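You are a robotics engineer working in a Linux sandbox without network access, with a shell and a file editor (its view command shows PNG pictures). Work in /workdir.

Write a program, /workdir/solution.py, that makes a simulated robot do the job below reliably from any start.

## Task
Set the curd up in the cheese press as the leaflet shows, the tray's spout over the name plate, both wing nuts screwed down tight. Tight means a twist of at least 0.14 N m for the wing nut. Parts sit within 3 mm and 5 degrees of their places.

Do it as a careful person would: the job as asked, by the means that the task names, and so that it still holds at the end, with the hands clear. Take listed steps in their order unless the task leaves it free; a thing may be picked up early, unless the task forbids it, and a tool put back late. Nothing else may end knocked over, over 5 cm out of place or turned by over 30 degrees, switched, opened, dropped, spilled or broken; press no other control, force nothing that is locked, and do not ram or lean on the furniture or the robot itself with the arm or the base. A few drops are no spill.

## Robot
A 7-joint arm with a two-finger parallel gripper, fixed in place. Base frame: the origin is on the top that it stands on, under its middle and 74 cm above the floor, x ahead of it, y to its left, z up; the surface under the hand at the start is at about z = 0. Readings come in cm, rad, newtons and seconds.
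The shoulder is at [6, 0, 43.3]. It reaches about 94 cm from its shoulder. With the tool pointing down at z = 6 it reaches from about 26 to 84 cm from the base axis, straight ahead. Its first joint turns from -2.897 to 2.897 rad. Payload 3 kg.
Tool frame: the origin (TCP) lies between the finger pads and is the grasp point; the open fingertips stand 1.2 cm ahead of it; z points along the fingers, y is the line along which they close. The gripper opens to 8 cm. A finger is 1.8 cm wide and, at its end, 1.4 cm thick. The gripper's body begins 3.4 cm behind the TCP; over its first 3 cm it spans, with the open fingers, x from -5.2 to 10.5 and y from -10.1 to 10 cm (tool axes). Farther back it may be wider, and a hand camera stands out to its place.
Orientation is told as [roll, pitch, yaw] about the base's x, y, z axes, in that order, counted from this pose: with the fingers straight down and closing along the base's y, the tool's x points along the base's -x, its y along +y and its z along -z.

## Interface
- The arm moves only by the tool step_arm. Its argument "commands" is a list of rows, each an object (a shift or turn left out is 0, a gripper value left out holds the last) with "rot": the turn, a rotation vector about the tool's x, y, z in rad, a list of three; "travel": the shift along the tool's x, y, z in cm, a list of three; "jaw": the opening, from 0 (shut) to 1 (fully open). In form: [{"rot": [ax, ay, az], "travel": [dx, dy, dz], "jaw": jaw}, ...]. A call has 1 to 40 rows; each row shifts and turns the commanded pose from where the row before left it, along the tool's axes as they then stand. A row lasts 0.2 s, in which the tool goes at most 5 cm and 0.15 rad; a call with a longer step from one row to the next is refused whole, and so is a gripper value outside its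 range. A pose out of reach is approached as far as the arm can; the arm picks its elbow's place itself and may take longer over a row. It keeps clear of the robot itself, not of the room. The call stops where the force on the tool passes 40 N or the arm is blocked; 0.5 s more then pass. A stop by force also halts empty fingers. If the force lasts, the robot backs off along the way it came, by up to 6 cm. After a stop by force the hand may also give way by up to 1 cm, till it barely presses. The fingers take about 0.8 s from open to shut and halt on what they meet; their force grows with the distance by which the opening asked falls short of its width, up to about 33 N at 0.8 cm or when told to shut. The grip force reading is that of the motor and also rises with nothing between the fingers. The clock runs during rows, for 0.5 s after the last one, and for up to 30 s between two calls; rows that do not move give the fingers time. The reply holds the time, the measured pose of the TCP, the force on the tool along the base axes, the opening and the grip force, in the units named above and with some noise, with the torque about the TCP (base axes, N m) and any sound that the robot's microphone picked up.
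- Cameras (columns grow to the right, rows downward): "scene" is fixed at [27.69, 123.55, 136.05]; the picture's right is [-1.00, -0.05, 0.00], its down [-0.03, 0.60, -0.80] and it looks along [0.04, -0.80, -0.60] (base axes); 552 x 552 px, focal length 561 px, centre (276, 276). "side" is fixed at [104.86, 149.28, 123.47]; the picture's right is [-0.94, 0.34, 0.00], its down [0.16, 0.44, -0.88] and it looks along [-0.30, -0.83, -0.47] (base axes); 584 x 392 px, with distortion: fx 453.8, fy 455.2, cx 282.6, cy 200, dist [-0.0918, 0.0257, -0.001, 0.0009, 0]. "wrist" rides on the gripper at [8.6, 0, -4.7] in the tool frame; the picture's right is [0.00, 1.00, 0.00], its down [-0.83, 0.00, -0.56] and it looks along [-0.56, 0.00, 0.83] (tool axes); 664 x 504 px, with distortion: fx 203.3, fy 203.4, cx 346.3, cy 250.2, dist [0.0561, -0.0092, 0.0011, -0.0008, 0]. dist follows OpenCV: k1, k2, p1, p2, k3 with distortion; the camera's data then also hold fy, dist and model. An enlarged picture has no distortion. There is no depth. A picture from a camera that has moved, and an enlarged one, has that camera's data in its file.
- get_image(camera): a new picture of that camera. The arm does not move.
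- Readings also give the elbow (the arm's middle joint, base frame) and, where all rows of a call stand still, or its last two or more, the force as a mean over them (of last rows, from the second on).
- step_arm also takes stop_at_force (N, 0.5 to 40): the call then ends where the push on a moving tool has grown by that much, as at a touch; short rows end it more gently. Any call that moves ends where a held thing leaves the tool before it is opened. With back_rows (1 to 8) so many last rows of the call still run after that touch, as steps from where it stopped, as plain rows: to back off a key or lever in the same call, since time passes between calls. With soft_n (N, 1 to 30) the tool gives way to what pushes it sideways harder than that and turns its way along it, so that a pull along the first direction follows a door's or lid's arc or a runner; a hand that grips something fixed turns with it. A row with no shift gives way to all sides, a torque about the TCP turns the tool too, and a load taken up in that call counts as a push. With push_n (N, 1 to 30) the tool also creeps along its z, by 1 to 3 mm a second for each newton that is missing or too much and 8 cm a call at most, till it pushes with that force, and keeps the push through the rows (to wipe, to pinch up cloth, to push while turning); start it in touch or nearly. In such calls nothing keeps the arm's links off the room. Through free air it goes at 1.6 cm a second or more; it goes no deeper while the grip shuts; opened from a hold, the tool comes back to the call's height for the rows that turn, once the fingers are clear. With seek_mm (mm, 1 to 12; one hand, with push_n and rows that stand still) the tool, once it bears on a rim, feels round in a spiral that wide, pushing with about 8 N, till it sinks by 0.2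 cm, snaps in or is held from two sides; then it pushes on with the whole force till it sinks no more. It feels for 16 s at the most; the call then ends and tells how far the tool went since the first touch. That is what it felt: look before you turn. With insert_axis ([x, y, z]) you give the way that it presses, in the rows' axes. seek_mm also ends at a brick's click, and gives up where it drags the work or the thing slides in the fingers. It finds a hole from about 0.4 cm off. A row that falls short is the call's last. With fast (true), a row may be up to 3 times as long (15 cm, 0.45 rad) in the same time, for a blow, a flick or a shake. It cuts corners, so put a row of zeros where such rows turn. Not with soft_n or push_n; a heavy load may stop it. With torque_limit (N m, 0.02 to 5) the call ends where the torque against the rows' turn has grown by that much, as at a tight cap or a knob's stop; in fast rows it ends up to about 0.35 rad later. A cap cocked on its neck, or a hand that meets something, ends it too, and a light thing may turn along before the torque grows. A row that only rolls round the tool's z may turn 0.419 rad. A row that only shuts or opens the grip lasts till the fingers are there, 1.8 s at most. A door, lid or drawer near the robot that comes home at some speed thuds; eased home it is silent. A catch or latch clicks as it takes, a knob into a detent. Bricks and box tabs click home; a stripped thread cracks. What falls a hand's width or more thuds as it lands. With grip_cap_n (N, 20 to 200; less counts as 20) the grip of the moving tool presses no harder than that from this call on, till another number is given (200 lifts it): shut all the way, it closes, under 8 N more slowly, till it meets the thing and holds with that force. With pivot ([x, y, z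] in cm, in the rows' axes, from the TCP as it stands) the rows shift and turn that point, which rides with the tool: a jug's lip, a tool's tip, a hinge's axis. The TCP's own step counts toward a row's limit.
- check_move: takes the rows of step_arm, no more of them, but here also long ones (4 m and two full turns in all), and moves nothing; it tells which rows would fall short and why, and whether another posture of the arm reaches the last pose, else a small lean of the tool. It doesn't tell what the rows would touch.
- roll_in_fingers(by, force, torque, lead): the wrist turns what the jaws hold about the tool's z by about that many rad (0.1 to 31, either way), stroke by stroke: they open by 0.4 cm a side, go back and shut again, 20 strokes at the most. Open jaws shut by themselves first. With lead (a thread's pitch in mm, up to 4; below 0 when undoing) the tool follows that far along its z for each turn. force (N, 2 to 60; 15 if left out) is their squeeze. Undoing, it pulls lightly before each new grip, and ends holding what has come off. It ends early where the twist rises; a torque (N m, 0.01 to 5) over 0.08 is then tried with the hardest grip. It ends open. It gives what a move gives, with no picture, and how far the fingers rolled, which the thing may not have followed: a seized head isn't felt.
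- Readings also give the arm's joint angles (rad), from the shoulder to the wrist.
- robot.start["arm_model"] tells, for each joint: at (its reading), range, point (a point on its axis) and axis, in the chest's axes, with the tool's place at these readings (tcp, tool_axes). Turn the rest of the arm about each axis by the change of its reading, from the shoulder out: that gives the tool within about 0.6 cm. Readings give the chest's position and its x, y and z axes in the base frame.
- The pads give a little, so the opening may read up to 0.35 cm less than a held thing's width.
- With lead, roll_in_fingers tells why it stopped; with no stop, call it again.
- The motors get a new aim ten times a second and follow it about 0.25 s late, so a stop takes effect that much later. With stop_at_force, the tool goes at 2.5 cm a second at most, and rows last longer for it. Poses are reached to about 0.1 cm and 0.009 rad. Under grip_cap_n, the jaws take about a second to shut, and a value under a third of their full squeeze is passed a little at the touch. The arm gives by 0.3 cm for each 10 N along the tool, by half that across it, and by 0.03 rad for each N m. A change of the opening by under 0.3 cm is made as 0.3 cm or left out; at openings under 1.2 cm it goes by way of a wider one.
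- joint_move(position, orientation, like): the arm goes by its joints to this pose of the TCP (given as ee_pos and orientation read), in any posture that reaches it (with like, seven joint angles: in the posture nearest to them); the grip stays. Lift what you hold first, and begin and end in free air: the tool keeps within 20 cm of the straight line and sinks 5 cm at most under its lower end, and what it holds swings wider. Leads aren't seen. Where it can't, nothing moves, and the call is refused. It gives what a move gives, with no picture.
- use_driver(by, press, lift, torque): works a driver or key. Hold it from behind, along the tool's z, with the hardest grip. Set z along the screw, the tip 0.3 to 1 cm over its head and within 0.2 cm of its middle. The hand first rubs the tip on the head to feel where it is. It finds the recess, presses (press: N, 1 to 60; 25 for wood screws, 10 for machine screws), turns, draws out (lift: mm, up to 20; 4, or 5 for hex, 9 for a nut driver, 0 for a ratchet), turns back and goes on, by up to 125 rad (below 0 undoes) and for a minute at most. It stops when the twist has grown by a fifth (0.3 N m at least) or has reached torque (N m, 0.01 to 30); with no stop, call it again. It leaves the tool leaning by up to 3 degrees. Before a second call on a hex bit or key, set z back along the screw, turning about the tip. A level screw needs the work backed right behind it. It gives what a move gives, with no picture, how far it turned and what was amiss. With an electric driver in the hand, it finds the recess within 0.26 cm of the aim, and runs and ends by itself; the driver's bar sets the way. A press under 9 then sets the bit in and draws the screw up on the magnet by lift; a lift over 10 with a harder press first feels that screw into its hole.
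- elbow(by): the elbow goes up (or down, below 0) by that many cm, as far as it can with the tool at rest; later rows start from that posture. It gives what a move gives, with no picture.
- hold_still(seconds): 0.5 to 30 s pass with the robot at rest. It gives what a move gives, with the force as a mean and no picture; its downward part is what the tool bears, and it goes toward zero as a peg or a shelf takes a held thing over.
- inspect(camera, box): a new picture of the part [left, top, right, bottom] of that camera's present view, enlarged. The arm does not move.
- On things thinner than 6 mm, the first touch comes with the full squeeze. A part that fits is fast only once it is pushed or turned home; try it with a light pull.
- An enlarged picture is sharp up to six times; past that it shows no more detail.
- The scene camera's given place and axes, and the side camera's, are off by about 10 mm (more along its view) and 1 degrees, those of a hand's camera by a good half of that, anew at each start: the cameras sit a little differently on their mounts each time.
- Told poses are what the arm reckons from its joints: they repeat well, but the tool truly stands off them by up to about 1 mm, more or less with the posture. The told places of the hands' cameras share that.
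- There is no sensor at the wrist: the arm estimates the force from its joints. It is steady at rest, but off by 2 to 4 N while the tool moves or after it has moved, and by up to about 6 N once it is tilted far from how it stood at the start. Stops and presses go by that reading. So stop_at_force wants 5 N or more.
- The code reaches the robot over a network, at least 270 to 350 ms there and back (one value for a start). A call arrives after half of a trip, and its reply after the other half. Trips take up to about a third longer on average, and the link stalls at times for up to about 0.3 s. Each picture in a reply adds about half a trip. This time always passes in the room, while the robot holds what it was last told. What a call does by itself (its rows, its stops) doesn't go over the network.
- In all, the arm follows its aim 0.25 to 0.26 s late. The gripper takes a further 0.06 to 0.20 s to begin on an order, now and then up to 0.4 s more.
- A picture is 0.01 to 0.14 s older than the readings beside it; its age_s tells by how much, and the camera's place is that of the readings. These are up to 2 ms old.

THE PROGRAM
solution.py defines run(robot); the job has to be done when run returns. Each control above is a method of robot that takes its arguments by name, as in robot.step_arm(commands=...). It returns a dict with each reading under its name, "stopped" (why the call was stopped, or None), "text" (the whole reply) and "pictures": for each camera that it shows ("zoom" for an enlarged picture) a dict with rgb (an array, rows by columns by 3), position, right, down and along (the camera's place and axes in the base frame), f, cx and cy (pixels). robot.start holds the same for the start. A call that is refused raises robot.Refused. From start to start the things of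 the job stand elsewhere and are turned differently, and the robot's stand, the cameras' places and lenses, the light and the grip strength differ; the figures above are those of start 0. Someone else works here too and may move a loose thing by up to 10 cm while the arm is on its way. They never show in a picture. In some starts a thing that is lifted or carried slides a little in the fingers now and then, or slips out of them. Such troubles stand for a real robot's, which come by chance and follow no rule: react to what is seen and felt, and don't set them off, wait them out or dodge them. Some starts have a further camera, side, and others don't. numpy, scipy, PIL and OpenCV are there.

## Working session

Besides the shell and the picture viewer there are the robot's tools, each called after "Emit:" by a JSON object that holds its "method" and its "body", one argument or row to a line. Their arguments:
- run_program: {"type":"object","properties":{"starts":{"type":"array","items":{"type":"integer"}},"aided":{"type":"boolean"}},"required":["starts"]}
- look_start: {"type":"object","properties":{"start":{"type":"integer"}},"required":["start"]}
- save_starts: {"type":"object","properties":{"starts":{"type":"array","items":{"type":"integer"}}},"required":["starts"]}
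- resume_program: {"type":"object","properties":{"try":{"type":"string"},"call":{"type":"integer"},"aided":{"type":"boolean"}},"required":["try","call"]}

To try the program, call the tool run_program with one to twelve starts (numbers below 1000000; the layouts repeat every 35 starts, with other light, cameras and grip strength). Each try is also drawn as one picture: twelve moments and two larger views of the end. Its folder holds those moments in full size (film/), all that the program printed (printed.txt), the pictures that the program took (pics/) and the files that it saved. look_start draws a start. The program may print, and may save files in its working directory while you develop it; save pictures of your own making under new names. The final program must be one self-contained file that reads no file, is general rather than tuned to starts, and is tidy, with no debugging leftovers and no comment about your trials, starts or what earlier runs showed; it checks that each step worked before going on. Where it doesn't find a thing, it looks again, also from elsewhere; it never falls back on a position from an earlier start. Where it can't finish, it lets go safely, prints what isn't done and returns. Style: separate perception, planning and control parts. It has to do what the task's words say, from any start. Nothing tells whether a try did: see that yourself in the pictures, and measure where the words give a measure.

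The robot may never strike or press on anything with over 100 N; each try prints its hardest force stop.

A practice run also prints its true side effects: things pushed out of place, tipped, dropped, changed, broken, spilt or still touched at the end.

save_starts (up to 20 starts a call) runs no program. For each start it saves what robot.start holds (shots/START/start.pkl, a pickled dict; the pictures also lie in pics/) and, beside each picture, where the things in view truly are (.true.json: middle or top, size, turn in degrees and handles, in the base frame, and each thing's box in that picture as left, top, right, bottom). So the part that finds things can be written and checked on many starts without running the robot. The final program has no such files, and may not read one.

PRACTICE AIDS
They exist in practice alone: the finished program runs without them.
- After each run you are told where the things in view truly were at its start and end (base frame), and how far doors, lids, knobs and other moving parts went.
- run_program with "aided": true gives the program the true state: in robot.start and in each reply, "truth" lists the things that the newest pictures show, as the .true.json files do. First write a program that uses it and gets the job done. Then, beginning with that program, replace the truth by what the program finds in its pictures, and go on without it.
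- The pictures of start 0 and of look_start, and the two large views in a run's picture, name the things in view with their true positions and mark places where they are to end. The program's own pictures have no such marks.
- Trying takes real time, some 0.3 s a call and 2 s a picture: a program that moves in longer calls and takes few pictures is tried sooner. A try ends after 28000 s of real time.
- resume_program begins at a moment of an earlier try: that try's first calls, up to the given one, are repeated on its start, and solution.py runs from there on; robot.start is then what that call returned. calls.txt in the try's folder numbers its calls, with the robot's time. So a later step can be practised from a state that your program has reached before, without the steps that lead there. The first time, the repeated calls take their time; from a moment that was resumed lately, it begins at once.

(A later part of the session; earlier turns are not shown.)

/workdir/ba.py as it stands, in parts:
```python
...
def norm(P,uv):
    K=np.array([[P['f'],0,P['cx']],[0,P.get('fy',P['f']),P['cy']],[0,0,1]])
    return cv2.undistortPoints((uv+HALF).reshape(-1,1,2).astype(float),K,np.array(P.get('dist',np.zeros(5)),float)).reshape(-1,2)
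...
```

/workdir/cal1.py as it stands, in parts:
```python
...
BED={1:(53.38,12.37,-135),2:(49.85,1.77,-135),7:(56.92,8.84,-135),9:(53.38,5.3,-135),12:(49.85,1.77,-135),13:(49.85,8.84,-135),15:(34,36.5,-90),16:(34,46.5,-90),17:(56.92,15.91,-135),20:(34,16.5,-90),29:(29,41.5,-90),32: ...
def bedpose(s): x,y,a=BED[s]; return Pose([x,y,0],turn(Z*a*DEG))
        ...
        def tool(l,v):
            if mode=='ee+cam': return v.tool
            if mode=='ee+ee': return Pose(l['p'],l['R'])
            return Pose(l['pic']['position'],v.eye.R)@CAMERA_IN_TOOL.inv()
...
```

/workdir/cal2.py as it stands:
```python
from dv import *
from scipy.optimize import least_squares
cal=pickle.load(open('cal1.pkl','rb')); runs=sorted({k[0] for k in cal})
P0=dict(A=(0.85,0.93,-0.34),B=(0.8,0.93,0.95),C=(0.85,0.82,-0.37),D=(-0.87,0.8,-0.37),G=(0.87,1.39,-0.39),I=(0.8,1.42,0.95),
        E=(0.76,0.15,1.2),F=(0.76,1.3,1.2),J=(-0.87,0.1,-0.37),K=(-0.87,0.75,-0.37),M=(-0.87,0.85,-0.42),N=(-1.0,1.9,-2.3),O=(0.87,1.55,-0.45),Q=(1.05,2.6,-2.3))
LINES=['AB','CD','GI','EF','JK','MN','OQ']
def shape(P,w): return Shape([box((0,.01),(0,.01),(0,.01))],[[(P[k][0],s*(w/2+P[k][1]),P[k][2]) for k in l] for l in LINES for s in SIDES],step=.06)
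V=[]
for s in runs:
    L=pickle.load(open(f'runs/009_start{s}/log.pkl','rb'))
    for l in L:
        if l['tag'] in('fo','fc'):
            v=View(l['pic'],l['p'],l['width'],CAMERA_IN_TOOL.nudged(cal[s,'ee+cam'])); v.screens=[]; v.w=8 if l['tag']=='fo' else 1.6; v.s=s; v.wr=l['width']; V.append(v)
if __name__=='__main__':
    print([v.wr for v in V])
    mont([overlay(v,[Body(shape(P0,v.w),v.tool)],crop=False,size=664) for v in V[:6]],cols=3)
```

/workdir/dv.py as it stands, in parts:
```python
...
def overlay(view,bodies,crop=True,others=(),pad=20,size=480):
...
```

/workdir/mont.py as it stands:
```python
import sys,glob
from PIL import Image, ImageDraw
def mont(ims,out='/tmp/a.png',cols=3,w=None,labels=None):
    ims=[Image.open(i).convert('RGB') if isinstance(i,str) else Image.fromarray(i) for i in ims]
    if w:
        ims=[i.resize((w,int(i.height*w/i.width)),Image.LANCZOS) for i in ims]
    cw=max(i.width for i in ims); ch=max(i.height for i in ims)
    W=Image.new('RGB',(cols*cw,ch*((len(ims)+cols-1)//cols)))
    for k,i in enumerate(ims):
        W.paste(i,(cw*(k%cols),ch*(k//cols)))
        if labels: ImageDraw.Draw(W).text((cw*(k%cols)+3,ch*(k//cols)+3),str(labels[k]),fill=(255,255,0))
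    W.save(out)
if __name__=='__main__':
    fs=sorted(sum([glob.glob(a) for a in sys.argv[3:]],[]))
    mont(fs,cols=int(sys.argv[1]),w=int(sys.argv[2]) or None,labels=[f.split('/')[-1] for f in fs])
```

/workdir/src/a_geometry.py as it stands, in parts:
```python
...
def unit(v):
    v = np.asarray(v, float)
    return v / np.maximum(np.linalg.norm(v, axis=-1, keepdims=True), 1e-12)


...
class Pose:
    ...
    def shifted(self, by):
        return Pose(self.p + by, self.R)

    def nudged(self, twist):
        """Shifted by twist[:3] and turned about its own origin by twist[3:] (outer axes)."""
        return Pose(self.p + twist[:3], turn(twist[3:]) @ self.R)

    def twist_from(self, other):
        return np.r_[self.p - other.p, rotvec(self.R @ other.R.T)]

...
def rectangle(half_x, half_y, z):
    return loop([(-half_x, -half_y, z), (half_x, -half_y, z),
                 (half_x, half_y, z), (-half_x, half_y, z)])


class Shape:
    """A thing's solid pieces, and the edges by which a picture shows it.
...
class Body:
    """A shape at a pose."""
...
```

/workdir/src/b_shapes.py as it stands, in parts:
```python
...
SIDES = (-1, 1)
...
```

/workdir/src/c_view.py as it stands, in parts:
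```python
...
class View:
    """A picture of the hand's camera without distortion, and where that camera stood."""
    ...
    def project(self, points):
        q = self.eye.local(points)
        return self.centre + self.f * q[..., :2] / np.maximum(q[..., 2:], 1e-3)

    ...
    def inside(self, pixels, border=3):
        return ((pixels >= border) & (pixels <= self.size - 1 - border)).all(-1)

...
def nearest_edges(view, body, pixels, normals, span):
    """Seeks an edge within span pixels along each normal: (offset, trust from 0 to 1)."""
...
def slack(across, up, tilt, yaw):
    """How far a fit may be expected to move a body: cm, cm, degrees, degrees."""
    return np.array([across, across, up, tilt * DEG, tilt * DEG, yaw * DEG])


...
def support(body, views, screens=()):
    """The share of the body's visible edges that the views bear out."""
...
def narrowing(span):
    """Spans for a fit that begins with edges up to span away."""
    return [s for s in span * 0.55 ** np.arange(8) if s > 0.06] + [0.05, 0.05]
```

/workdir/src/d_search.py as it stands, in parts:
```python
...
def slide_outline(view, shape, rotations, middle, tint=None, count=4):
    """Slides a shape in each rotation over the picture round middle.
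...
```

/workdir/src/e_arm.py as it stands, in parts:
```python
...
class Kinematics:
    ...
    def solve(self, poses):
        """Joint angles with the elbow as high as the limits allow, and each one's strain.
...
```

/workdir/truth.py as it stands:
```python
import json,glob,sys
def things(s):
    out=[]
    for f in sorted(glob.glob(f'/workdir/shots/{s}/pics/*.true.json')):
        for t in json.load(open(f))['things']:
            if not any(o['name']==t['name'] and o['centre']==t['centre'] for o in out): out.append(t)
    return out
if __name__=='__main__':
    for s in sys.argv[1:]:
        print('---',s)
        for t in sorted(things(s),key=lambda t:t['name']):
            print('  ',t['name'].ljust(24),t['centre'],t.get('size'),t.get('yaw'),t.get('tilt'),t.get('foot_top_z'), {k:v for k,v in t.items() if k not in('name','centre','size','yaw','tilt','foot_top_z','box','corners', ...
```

View /tmp/a.png

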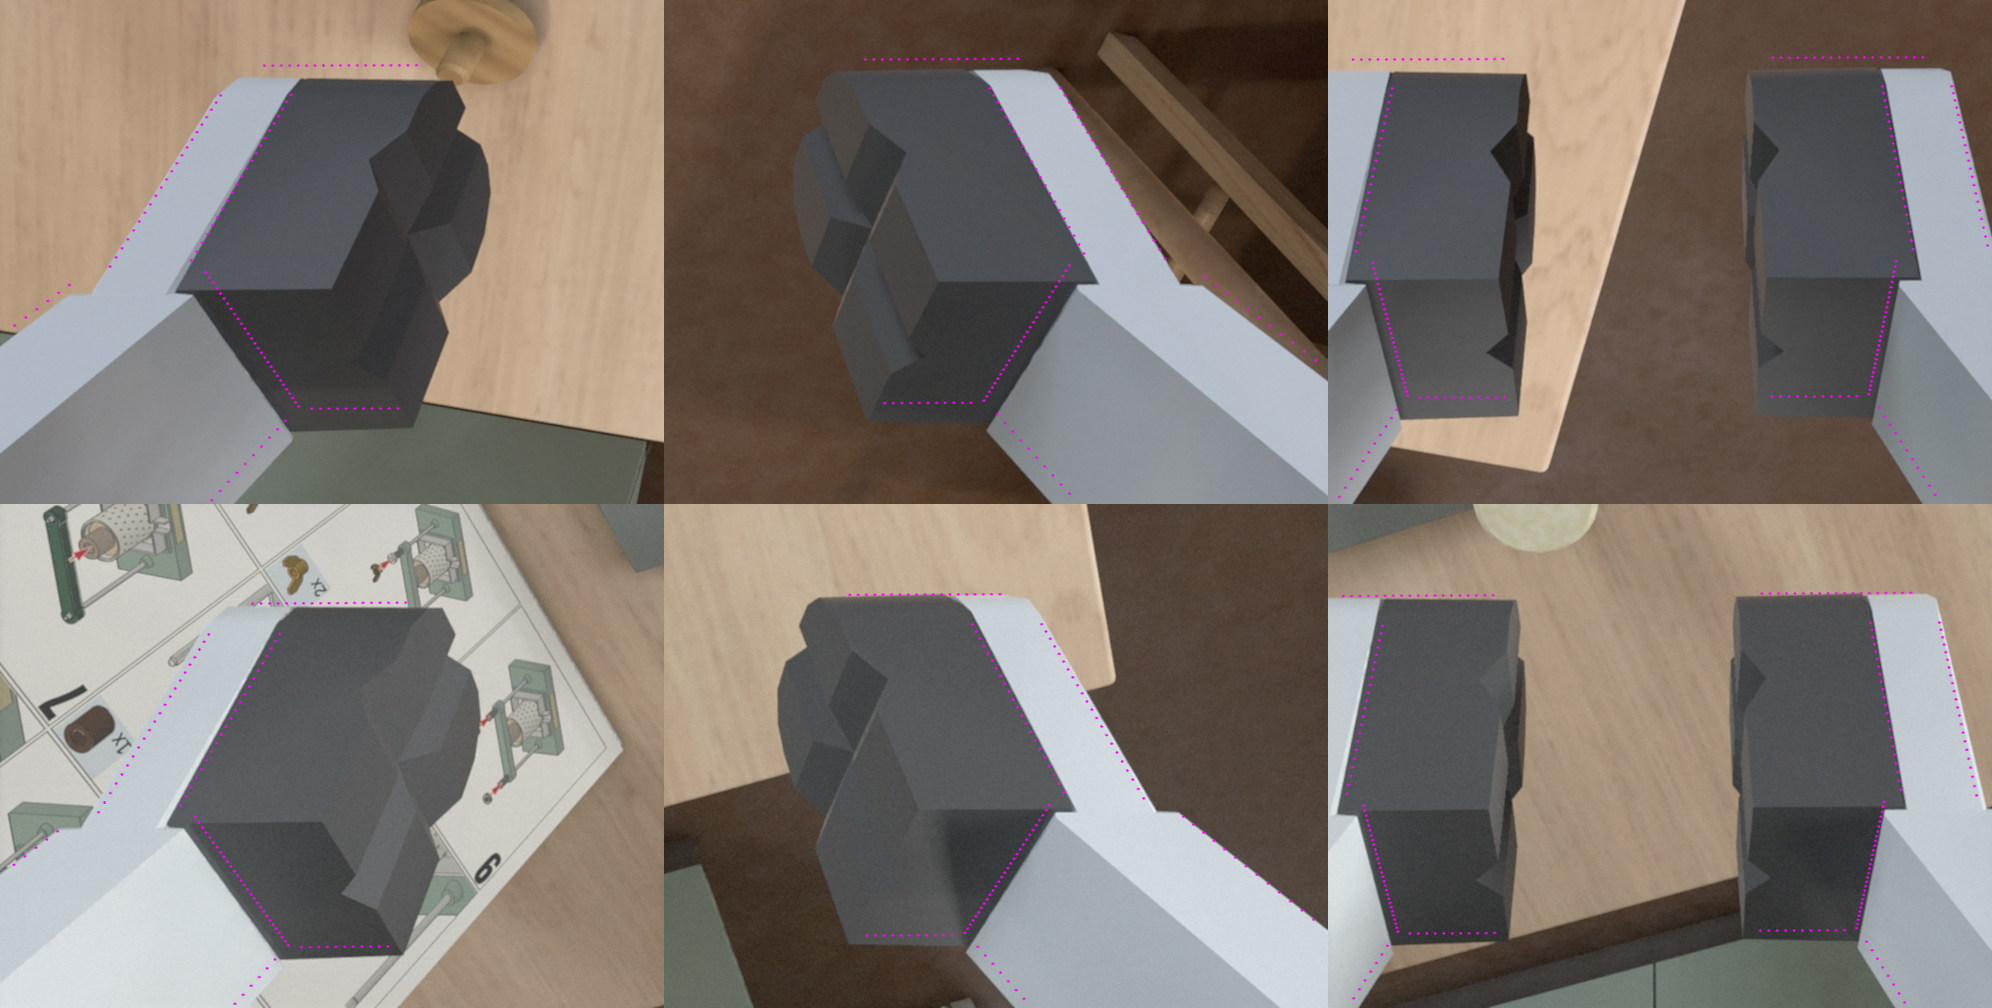

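```bash
cd /workdir; cat > cal3.py <<'EOF'
from cal2 import *
import copy
P0.update(C=(0.8,0.82,-0.44),D=(-0.9,0.8,-0.47),J=(-0.9,0.1,-0.47),K=(-0.9,0.72,-0.47),A=(0.8,0.93,-0.38),E=(0.72,0.15,1.17),F=(0.72,1.25,1.17),M=(-0.9,0.87,-0.56),R=(0.8,0.1,-0.45),S=(0.8,0.75,-0.45),T=(0.85,0.87,-0.55),U=(0.95,1.6,-1.8),N=(-0.98,1.6,-1.8),Q=(1.0,2.2,-1.7))
LINES+=['RS','TU']
keys=list(P0); x0=np.array([P0[k] for k in keys]).ravel(); n=len(x0)
def pts(x,w):
    P=dict(zip(keys,x.reshape(-1,3))); out=[]
    for l in LINES:
        for s in SIDES:
            a,b=[np.array([P[k][0],s*(w/2+P[k][1]),P[k][2]]) for k in l]; m=int(round(np.linalg.norm(np.subtract(P0[l[0]],P0[l[1]]))/.06))
            out.append(a+((np.arange(m)+.5)/m)[:,None]*(b-a))
    return out
x=x0.copy(); C={s:np.zeros(6) for s in runs}
def mount(s,c): return CAMERA_IN_TOOL.nudged(cal[s,'ee+cam']+c)
dummy=shape(P0,8)
for it,span in enumerate([22,16,10,6,4,3,2.5,2.5]):
    N=n+6*len(runs); H=np.zeros((N,N)); b=np.zeros(N); stats=np.zeros((len(LINES)*2,3))
    H[:n,:n]=np.eye(n)/.06**2; b[:n]=(x-x0)/.06**2
    for v in V:
        i=n+6*runs.index(v.s)
        def proj(x,c): v.eye=v.tool@mount(v.s,c); return v.project(v.tool(np.vstack(pts(x,v.w))))
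        u=proj(x,C[v.s]); seg=pts(x,v.w); ids=np.concatenate([np.full(len(g),k) for k,g in enumerate(seg)])
        t=unit(np.vstack([np.tile(np.diff(v.project(v.tool(g[[0,-1]])),axis=0),(len(g),1)) for g in seg])); nr=t[:,::-1]*(-1,1); ok=v.inside(u,6)
        off,tr=nearest_edges(v,Body(dummy,v.tool),u[ok],nr[ok],span); r=-off
        J=np.array([((proj(x+1e-4*e,C[v.s])-u)*nr).sum(1)[ok]/1e-4 for e in np.eye(n)]+[((proj(x,C[v.s]+1e-4*e)-u)*nr).sum(1)[ok]/1e-4 for e in np.eye(6)]).T
        sp=max(.7,span/2); w=tr/(1+(r/sp)**2)/sp**2*.2; idx=np.r_[np.arange(n),i+np.arange(6)]
        H[np.ix_(idx,idx)]+=J.T@(w[:,None]*J); b[idx]+=J.T@(w*r)
        for k in range(len(seg)): m=ids[ok]==k; stats[k]+=[(tr[m]*r[m]).sum(),(tr[m]*r[m]**2).sum(),tr[m].sum()]
    sg=np.r_[[.08]*3,[.1*DEG]*3]
    for k,s in enumerate(runs):
        i=n+6*k; f=3 if s in(2,9,12,15) else 1
        H[i:i+6,i:i+6]+=np.diag((f*sg)**-2); b[i:i+6]+=C[s]/(f*sg)**2
    d=-np.linalg.solve(H,b); x=x+d[:n]
    for k,s in enumerate(runs): C[s]=C[s]+d[n+6*k:n+6*k+6]
for k,l in enumerate(LINES): print(l,[tuple(np.round(x.reshape(-1,3)[keys.index(c)],3).tolist()) for c in l],[(round(stats[2*k+j,0]/stats[2*k+j,2],2),round((stats[2*k+j,1]/stats[2*k+j,2])**.5,2),int(stats[2*k+j,2])) for j in (0,1)])
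for s in runs: print(s,C[s][:3],C[s][3:]/DEG)
pickle.dump((dict(zip(keys,x.reshape(-1,3))),{s:cal[s,'ee+cam']+C[s] for s in runs}),open('cal3.pkl','wb'))
for v in V: v.eye=v.tool@mount(v.s,C[v.s])
mont([overlay(v,[Body(shape(dict(zip(keys,x.reshape(-1,3))),v.w),v.tool)],crop=False,size=600) for v in V[6:12]],cols=3)
EOF
python3 cal3.py | sed 's/np.float64//g'
```

```text
AB [(0.849, 0.959, -0.38), (0.839, 0.964, 0.95)] [((-0.53), (0.93), 487), ((-0.43), (0.85), 456)]
CD [(0.8, 0.823, -0.489), (-0.9, 0.821, -0.49)] [((0.05), (0.89), 595), ((-0.12), (0.87), 547)]
GI [(0.847, 1.461, -0.39), (0.832, 1.457, 0.95)] [((0.1), (0.98), 363), ((0.08), (0.52), 337)]
EF [(0.697, 0.151, 1.184), (0.726, 1.25, 1.178)] [((0.77), (1.04), 375), ((0.77), (1.02), 366)]
JK [(-0.935, 0.1, -0.436), (-0.941, 0.72, -0.449)] [((-0.31), (0.59), 201), ((-0.38), (0.58), 198)]
MN [(-0.951, 0.855, -0.565), (-1.056, 1.574, -1.809)] [((0.24), (0.95), 158), ((0.02), (1.11), 145)]
OQ [(0.848, 1.566, -0.444), (1.004, 2.231, -1.683)] [((-0.09), (0.41), 155), ((-0.17), (0.46), 124)]
RS [(0.826, 0.1, -0.439), (0.834, 0.75, -0.447)] [((-0.07), (0.33), 234), ((-0.08), (0.38), 207)]
TU [(0.865, 0.851, -0.56), (0.953, 1.588, -1.807)] [((-0.73), (1.29), 262), ((-0.44), (0.68), 247)]
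1 [0.06 0.01 0.01] [-0.05 -0.07  0.01]
2 [ 0.02  0.04 -0.05] [-0.   -0.01  0.14]
7 [ 0.   -0.05 -0.01] [-0.14 -0.01 -0.1 ]
9 [-0.01 -0.14  0.  ] [-0.26  0.06 -0.43]
12 [-0.01  0.    0.03] [-0.06  0.   -0.03]
13 [-0.03  0.03 -0.04] [ 0.1   0.04 -0.01]
15 [ 0.11  0.03 -0.07] [ 0.11 -0.08  0.16]
16 [ 0.02 -0.03 -0.03] [ 0.01 -0.04 -0.13]
17 [ 0.03  0.02 -0.02] [-0.   -0.01  0.04]
20 [ 0.02  0.02 -0.01] [ 0.01 -0.01  0.03]
29 [ 0.   -0.01  0.03] [-0.05  0.04  0.07]
32 [-0.01 -0.    0.06] [-0.02  0.05  0.04]
```

View /tmp/a.png

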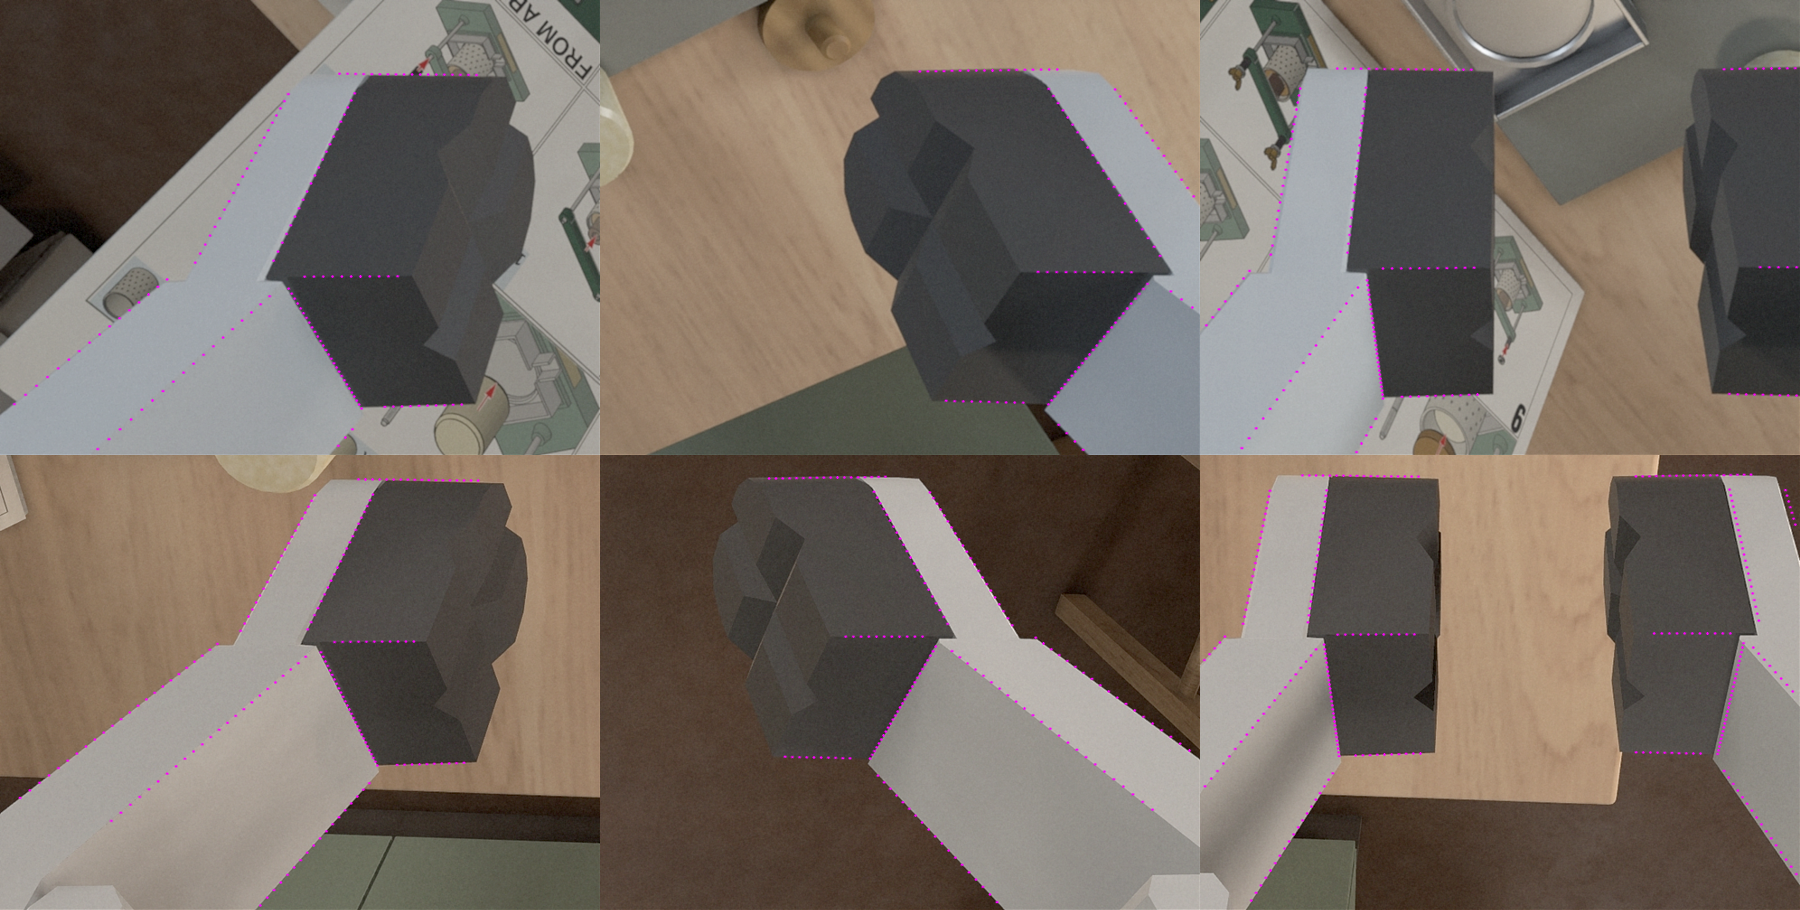

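```bash
cd /workdir; cat >> src/b_shapes.py <<'EOF'


def open_fingers_shape(sides):
    """The edges that the hand's camera sees of the fully open fingers."""
    edges = [((0.849, 0.963, -0.38), (0.839, 0.968, 0.95)), ((0.8, 0.823, -0.489), (-0.9, 0.821, -0.49)),
             ((0.847, 1.461, -0.39), (0.832, 1.457, 0.95)), ((0.695, 0.15, 1.178), (0.72, 1.25, 1.174)),
             ((-0.935, 0.1, -0.434), (-0.941, 0.72, -0.447)), ((0.826, 0.1, -0.439), (0.834, 0.75, -0.447)),
             ((-0.951, 0.855, -0.565), (-1.056, 1.574, -1.809)),
             ((0.848, 1.566, -0.444), (1.004, 2.231, -1.683)),
             ((0.865, 0.851, -0.56), (0.953, 1.588, -1.807))]
    cores = [box((-0.7, 0.7), (s * 4.1, s * 5.3), (-0.3, 1.0)) for s in sides]
    return Shape(cores, [(np.array(e) + 4 * Y) * (1, s, 1) for e in edges for s in sides], step=0.06)
EOF
cat >> src/d_search.py <<'EOF'


def camera_mount(views):
    """Where the camera truly sits on the hand, from a picture of each open finger."""
    H, b = np.eye(3) * 1e-3, np.zeros(3)
    for side, view in zip(SIDES, views):
        view.screens = []
        finger = open_fingers_shape([side])
        middle = view.tool(finger.middle)
        (_, pixel), = slide_outline(view, finger, view.tool.R[None], middle, count=1)
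        across = np.eye(3) - np.outer(view.ray(pixel), view.ray(pixel))
        H, b = H + across, b + across @ (view.eye.p - middle)
    fingers = Body(open_fingers_shape(SIDES), views[0].tool.shifted(np.linalg.solve(H, b)))
    fingers = fit(fingers, views, [0.2, 0.12, 0.07, 0.04, 0.025, 0.02], slack(1, 1, 1, 1))
    return fingers.pose.inv() @ views[0].eye, support(fingers, views)
EOF
cat > t2.py <<'EOF'
from dv import *
ref=pickle.load(open('cal3.pkl','rb'))[1]; out={}
for s in ref:
    L=pickle.load(open(f'runs/009_start{s}/log.pkl','rb')); t0=time.time()
    m,sc=camera_mount([View(l['pic'],l['p'],8) for l in L if l['tag']=='fo']); out[s]=(m.p,m.R)
    d=m.twist_from(CAMERA_IN_TOOL.nudged(ref[s])); print(s,round(sc,2),d[:3],d[3:]/DEG,round(time.time()-t0,2))
pickle.dump(out,open('mounts.pkl','wb'))
ims=[]
PL=Shape([box((-24,20),(-20,20),(7,10))],rectangle(20,20,10)+rectangle(20,20,7),step=.5)
for s in (2,17,29,32,20,15):
    L=pickle.load(open(f'runs/009_start{s}/log.pkl','rb')); l=[l for l in L if l['tag']=='tile'][4]
    ims.append(overlay(View(l['pic'],l['p'],8,Pose(*out[s])),[Body(PL,Pose())],crop=False,size=600))
mont(ims,cols=3)
EOF
python3 t2.py
```

```text
1 0.97 [ 0.    0.04 -0.  ] [0.1  0.02 0.18] 0.08
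2 0.92 [-0.01  0.07 -0.01] [0.16 0.07 0.3 ] 0.08
7 0.89 [ 0.01  0.08 -0.  ] [0.18 0.   0.32] 0.07
9 0.95 [ 0.    0.12 -0.01] [0.29 0.03 0.48] 0.07
12 0.93 [ 0.   -0.02  0.  ] [-0.04 -0.03 -0.12] 0.07
13 0.93 [-0.01  0.04 -0.01] [0.11 0.06 0.18] 0.07
15 0.95 [-0.19  0.01  0.59] [-0.21 -0.15 -0.61] 0.07
16 0.92 [-0.  0.  0.] [ 0.01 -0.   -0.01] 0.07
17 0.92 [-0.   -0.   -0.01] [-0.    0.07 -0.02] 0.07
20 0.96 [ 0.01 -0.02  0.01] [-0.03 -0.07 -0.07] 0.07
29 0.95 [-0.   -0.   -0.01] [-0.    0.04 -0.01] 0.07
32 0.92 [-0.01  0.03 -0.01] [0.07 0.07 0.12] 0.07
```

View /tmp/a.png

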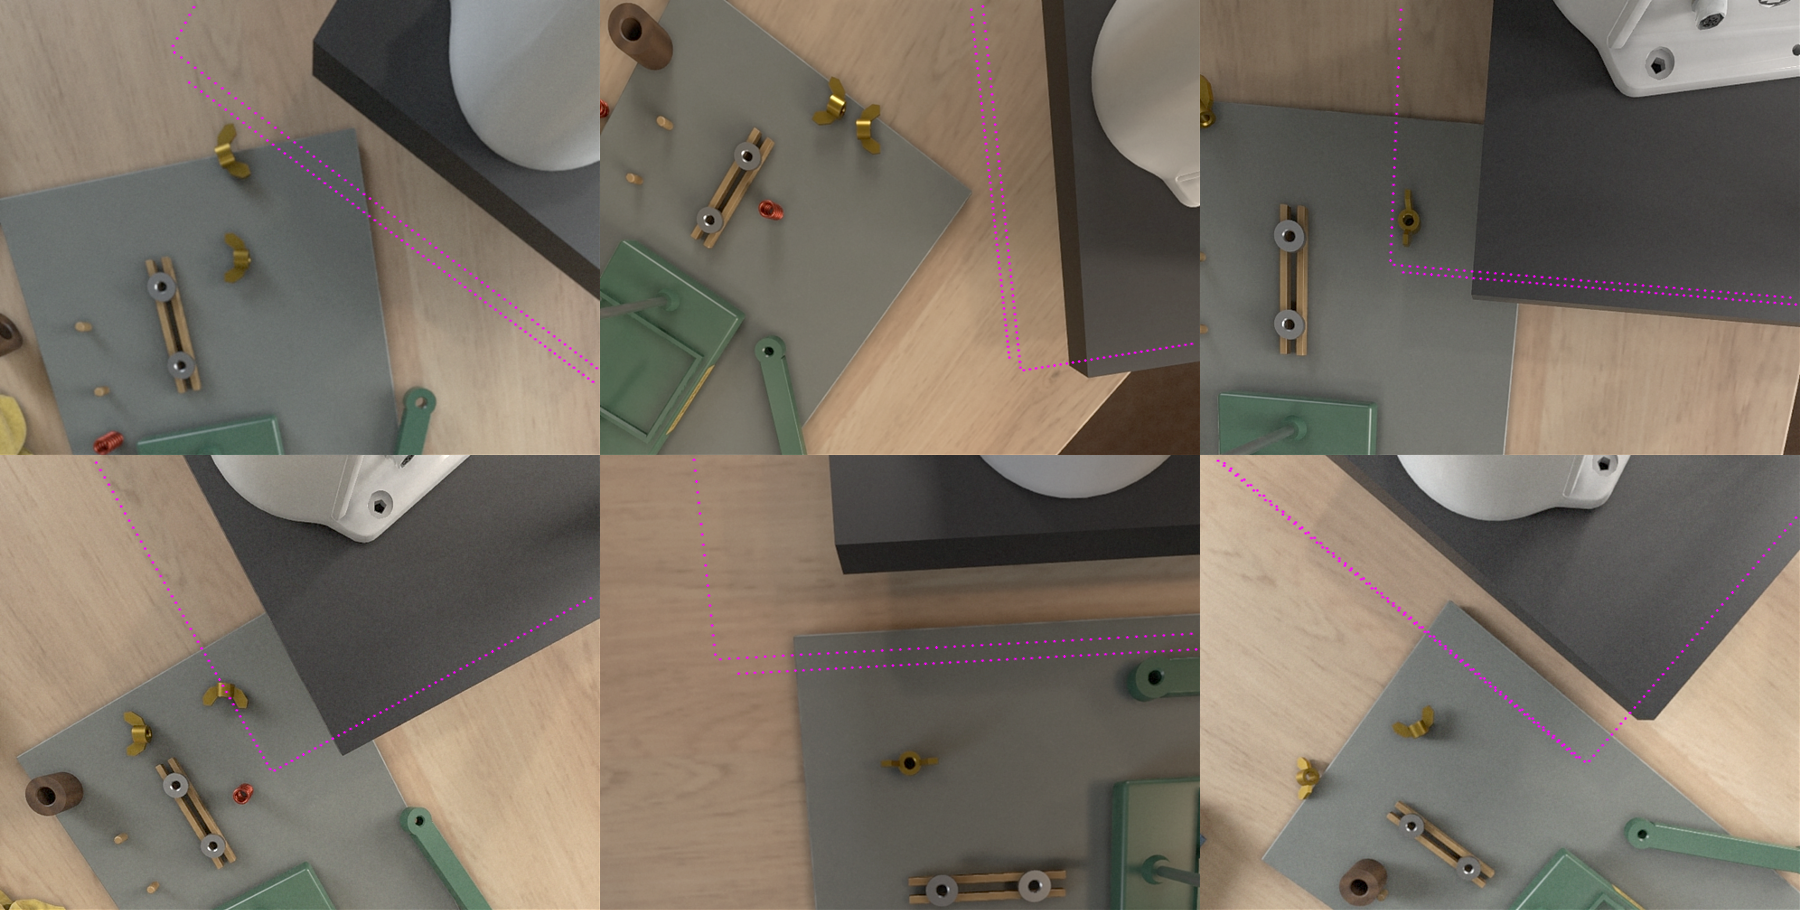

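```bash
cd /workdir; cat > t3.py <<'EOF'
from cal1 import *
M=pickle.load(open('mounts.pkl','rb'))
for s in BED:
    L=pickle.load(open(f'runs/009_start{s}/log.pkl','rb')); B=bedpose(s); o=f'{s} '
    for l in L:
        if l['tag'] not in('bed0','bed'): continue
        v=View(l['pic'],l['p'],l['width'],Pose(*M[s])); b=fit(Body(PRESS,B),[v],narrowing(.3),slack(3,3,3,3))
        d=b.pose.twist_from(B); o+=f'| {support(b,[v]):.2f} {d[:3]} {(d[3:]/DEG).round(1)}'
    print(o)
ims=[]
L=pickle.load(open(f'runs/009_start15/log.pkl','rb'))
for l in L:
    v=View(l['pic'],l['p'],l['width'],Pose(*M[15]))
    if l['tag']=='fo': v.screens=[]; ims.append(overlay(v,[Body(open_fingers_shape(SIDES),v.tool)],crop=False,size=600))
    if l['tag'] in('bed0','bed'): ims.append(overlay(v,[Body(PRESS,bedpose(15))],crop=False,size=600))
mont(ims,cols=3)
EOF
python3 t3.py
```

```text
1 | 0.48 [ 0.25 -0.19 -0.55] [ 0.5  0.2 -0.1]| 0.77 [-0.02  0.01  0.03] [-0.1  0.  -0.3]| 0.75 [ 0.05 -0.03  0.01] [-0.1 -0.3 -0.2]| 0.77 [ 0.09 -0.01  0.02] [-0.1 -0.2 -0.2]
2 | 0.54 [ 0.17 -0.28 -0.45] [-0.6 -1.1 -0.2]| 0.71 [0.03 0.03 0.06] [-0.1 -0.1 -0.4]| 0.74 [0.06 0.   0.06] [-0.3 -0.3 -0.3]| 0.72 [0.13 0.01 0.05] [-0.  -0.4 -0.4]
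7 | 0.74 [ 0.11 -0.1   0.11] [ 0.  -0.4 -0.1]| 0.76 [ 0.05 -0.02  0.02] [-0.2 -0.1 -0.2]| 0.74 [ 0.11 -0.01 -0.01] [ 0.  -0.5 -0.2]| 0.74 [ 0.09 -0.    0.05] [ 0.  -0.3 -0.3]
9 | 0.67 [ 0.01 -0.12  0.01] [-0.1 -0.2  0. ]| 0.75 [-0.02 -0.07  0.02] [-0.1  0.1 -0.1]| 0.78 [ 0.01 -0.08 -0.02] [-0.2 -0.2 -0.1]| 0.76 [ 0.1  -0.02  0.01] [ 0.  -0.3 -0.1]
12 | 0.67 [-0.03  0.2   0.05] [ 0.  -0.   0.1]| 0.74 [0.01 0.07 0.02] [-0.  -0.1  0.1]| 0.77 [ 0.    0.15 -0.05] [ 0.2 -0.2  0.1]| 0.75 [-0.05  0.04 -0.04] [-0.   0.   0.1]
13 | 0.71 [ 0.02 -0.04  0.13] [0.2 0.  0. ]| 0.74 [0.03 0.03 0.02] [-0.3  0.1 -0.1]| 0.76 [0.08 0.05 0.04] [-0.2 -0.3 -0.1]| 0.76 [0.13 0.13 0.07] [ 0.  -0.4 -0.1]
15 | 0.78 [-0.19  0.2   0.11] [0.  1.1 0.6]| 0.72 [0.12 0.06 0.03] [ 0.4 -0.3  0.4]| 0.76 [-0.05  0.04  0.01] [0.2 0.1 0.4]| 0.74 [-0.02 -0.07  0.01] [-0.3 -0.   0.4]
16 | 0.70 [-0.04  0.2   0.15] [ 0.3 -0.1  0.2]| 0.76 [0.02 0.07 0.04] [-0.2  0.  -0. ]| 0.78 [0.05 0.13 0.02] [ 0.2 -0.   0.1]| 0.76 [0.02 0.15 0.03] [ 0.3 -0.1  0.1]
17 | 0.78 [-0.08 -0.02 -0.01] [0.2 0.1 0. ]| 0.75 [-0.04  0.    0.05] [ 0. -0. -0.]| 0.79 [-0.05 -0.04  0.01] [-0.1 -0.1 -0. ]| 0.76 [ 0.02 -0.08 -0.  ] [-0.2 -0.1 -0.1]
20 | 0.81 [ 0.02 -0.03  0.04] [-0.  -0.2 -0. ]| 0.76 [ 0.01 -0.02 -0.02] [-0.1 -0.1 -0.1]| 0.79 [-0.04  0.01  0.01] [ 0.2 -0.   0. ]| 0.70 [-0.02 -0.06  0.05] [-0.2 -0.   0.1]
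29 | 0.49 [ 0.4  -0.04 -0.56] [-0.5 -1.2 -0.3]| 0.75 [-0.03 -0.1  -0.  ] [-0.3  0.1 -0.2]| 0.78 [ 0.04 -0.13 -0.02] [-0.  -0.1 -0.2]| 0.75 [ 0.08 -0.09  0.  ] [ 0.  -0.2 -0.2]
32 | 0.48 [ 0.33 -0.06 -0.51] [-0.1 -1.4 -0.2]| 0.74 [ 0.05 -0.07  0.  ] [-0.1 -0.1 -0.2]| 0.79 [ 0.08 -0.09 -0.02] [-0.1 -0.3 -0.2]| 0.76 [ 0.11 -0.02  0.  ] [ 0.1 -0.3 -0.3]
```

View /tmp/a.png

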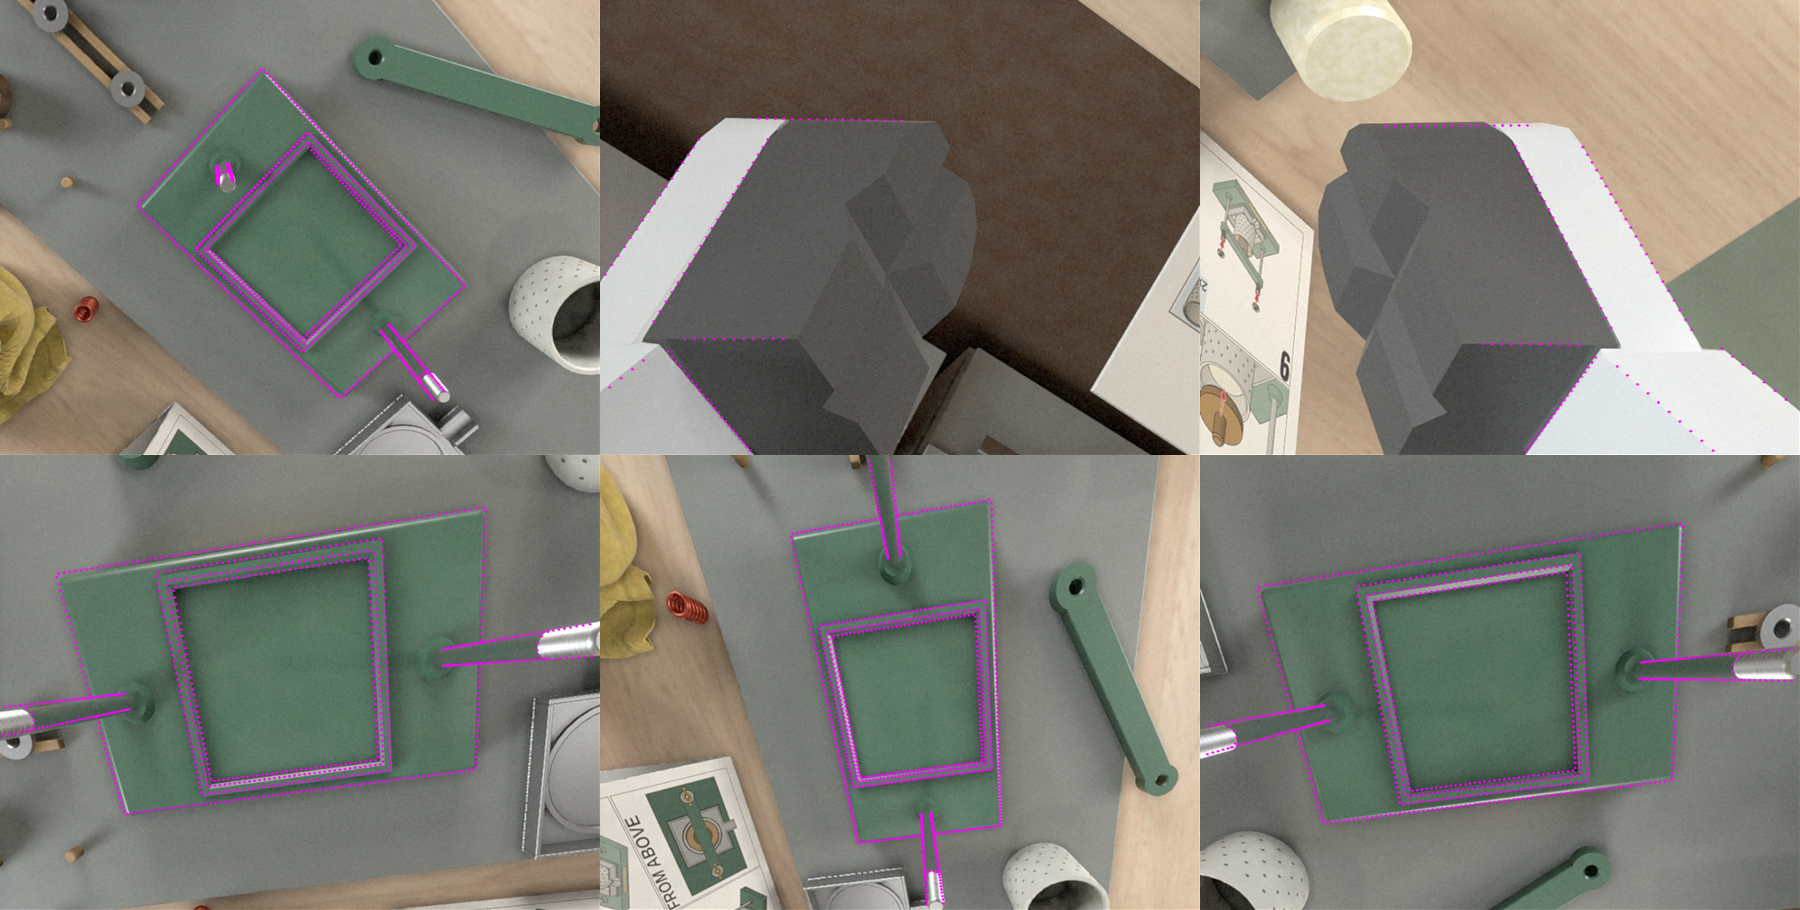

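```bash
cd /workdir; cat > t4.py <<'EOF'
from cal1 import *
M=pickle.load(open('mounts.pkl','rb'))
def V(s,i=4):
    L=pickle.load(open(f'runs/009_start{s}/log.pkl','rb')); l=[l for l in L if l['tag']=='tile'][i]; return View(l['pic'],l['p'],8,Pose(*M[s]))
def tri(obs):
    H=np.zeros((3,3));b=np.zeros(3)
    for s,u in obs:
        v=V(s); r=v.ray(np.array(u)*664/600); A=np.eye(3)-np.outer(r,r); H+=A; b+=A@v.eye.p
    p=np.linalg.solve(H,b); return p,[V(s).project(p)*600/664-u for s,u in obs]
print(tri([(29,(272,296)),(32,(343,300)),(17,(488,377)),(15,(452,265))]))
print(tri([(2,(314,40)),(20,(235,90))])); print(tri([(2,(313,75)),(20,(243,119))])); print(tri([(17,(470,366)),(15,(438,264))]))
EOF
python3 t4.py
cat > gt.py <<'EOF'
"""truth poses per layout (from shots and run summaries)"""
from truth import things
import numpy as np
NAMES={'whey tray':'tray','drained curd':'curd','cheese mould':'mould','follower disc':'follower','pressure block':'block','press crossbar':'crossbar','press spring':'spring','thick washer':'washer','wing nut':'nut'}
def parts(s): return [(NAMES[t['name']],np.array(t['centre']),t['yaw'],t['tilt']) for t in things(s%35) if t['name'] in NAMES]
EOF
python3 -c "
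from gt import *
print([(s,len(parts(s))) for s in range(35) if len(parts(s))!=12])"
```

```text
(array([14.62, 21.54, 10.03]), [array([-0.19, -0.27]), array([0.45, 0.38]), array([-0.15,  0.74]), array([-0.75, -0.91])])
(array([ 14.55, -12.95,   9.9 ]), [array([-0.37,  0.6 ]), array([ 0.03, -0.81])])
(array([ 14.58, -12.96,   6.58]), [array([-0.09,  0.14]), array([ 0.01, -0.2 ])])
(array([14.32, 21.87,  6.14]), [array([-0.17,  0.62]), array([-0.32, -0.64])])
[(10, 11), (12, 11), (13, 11)]
```

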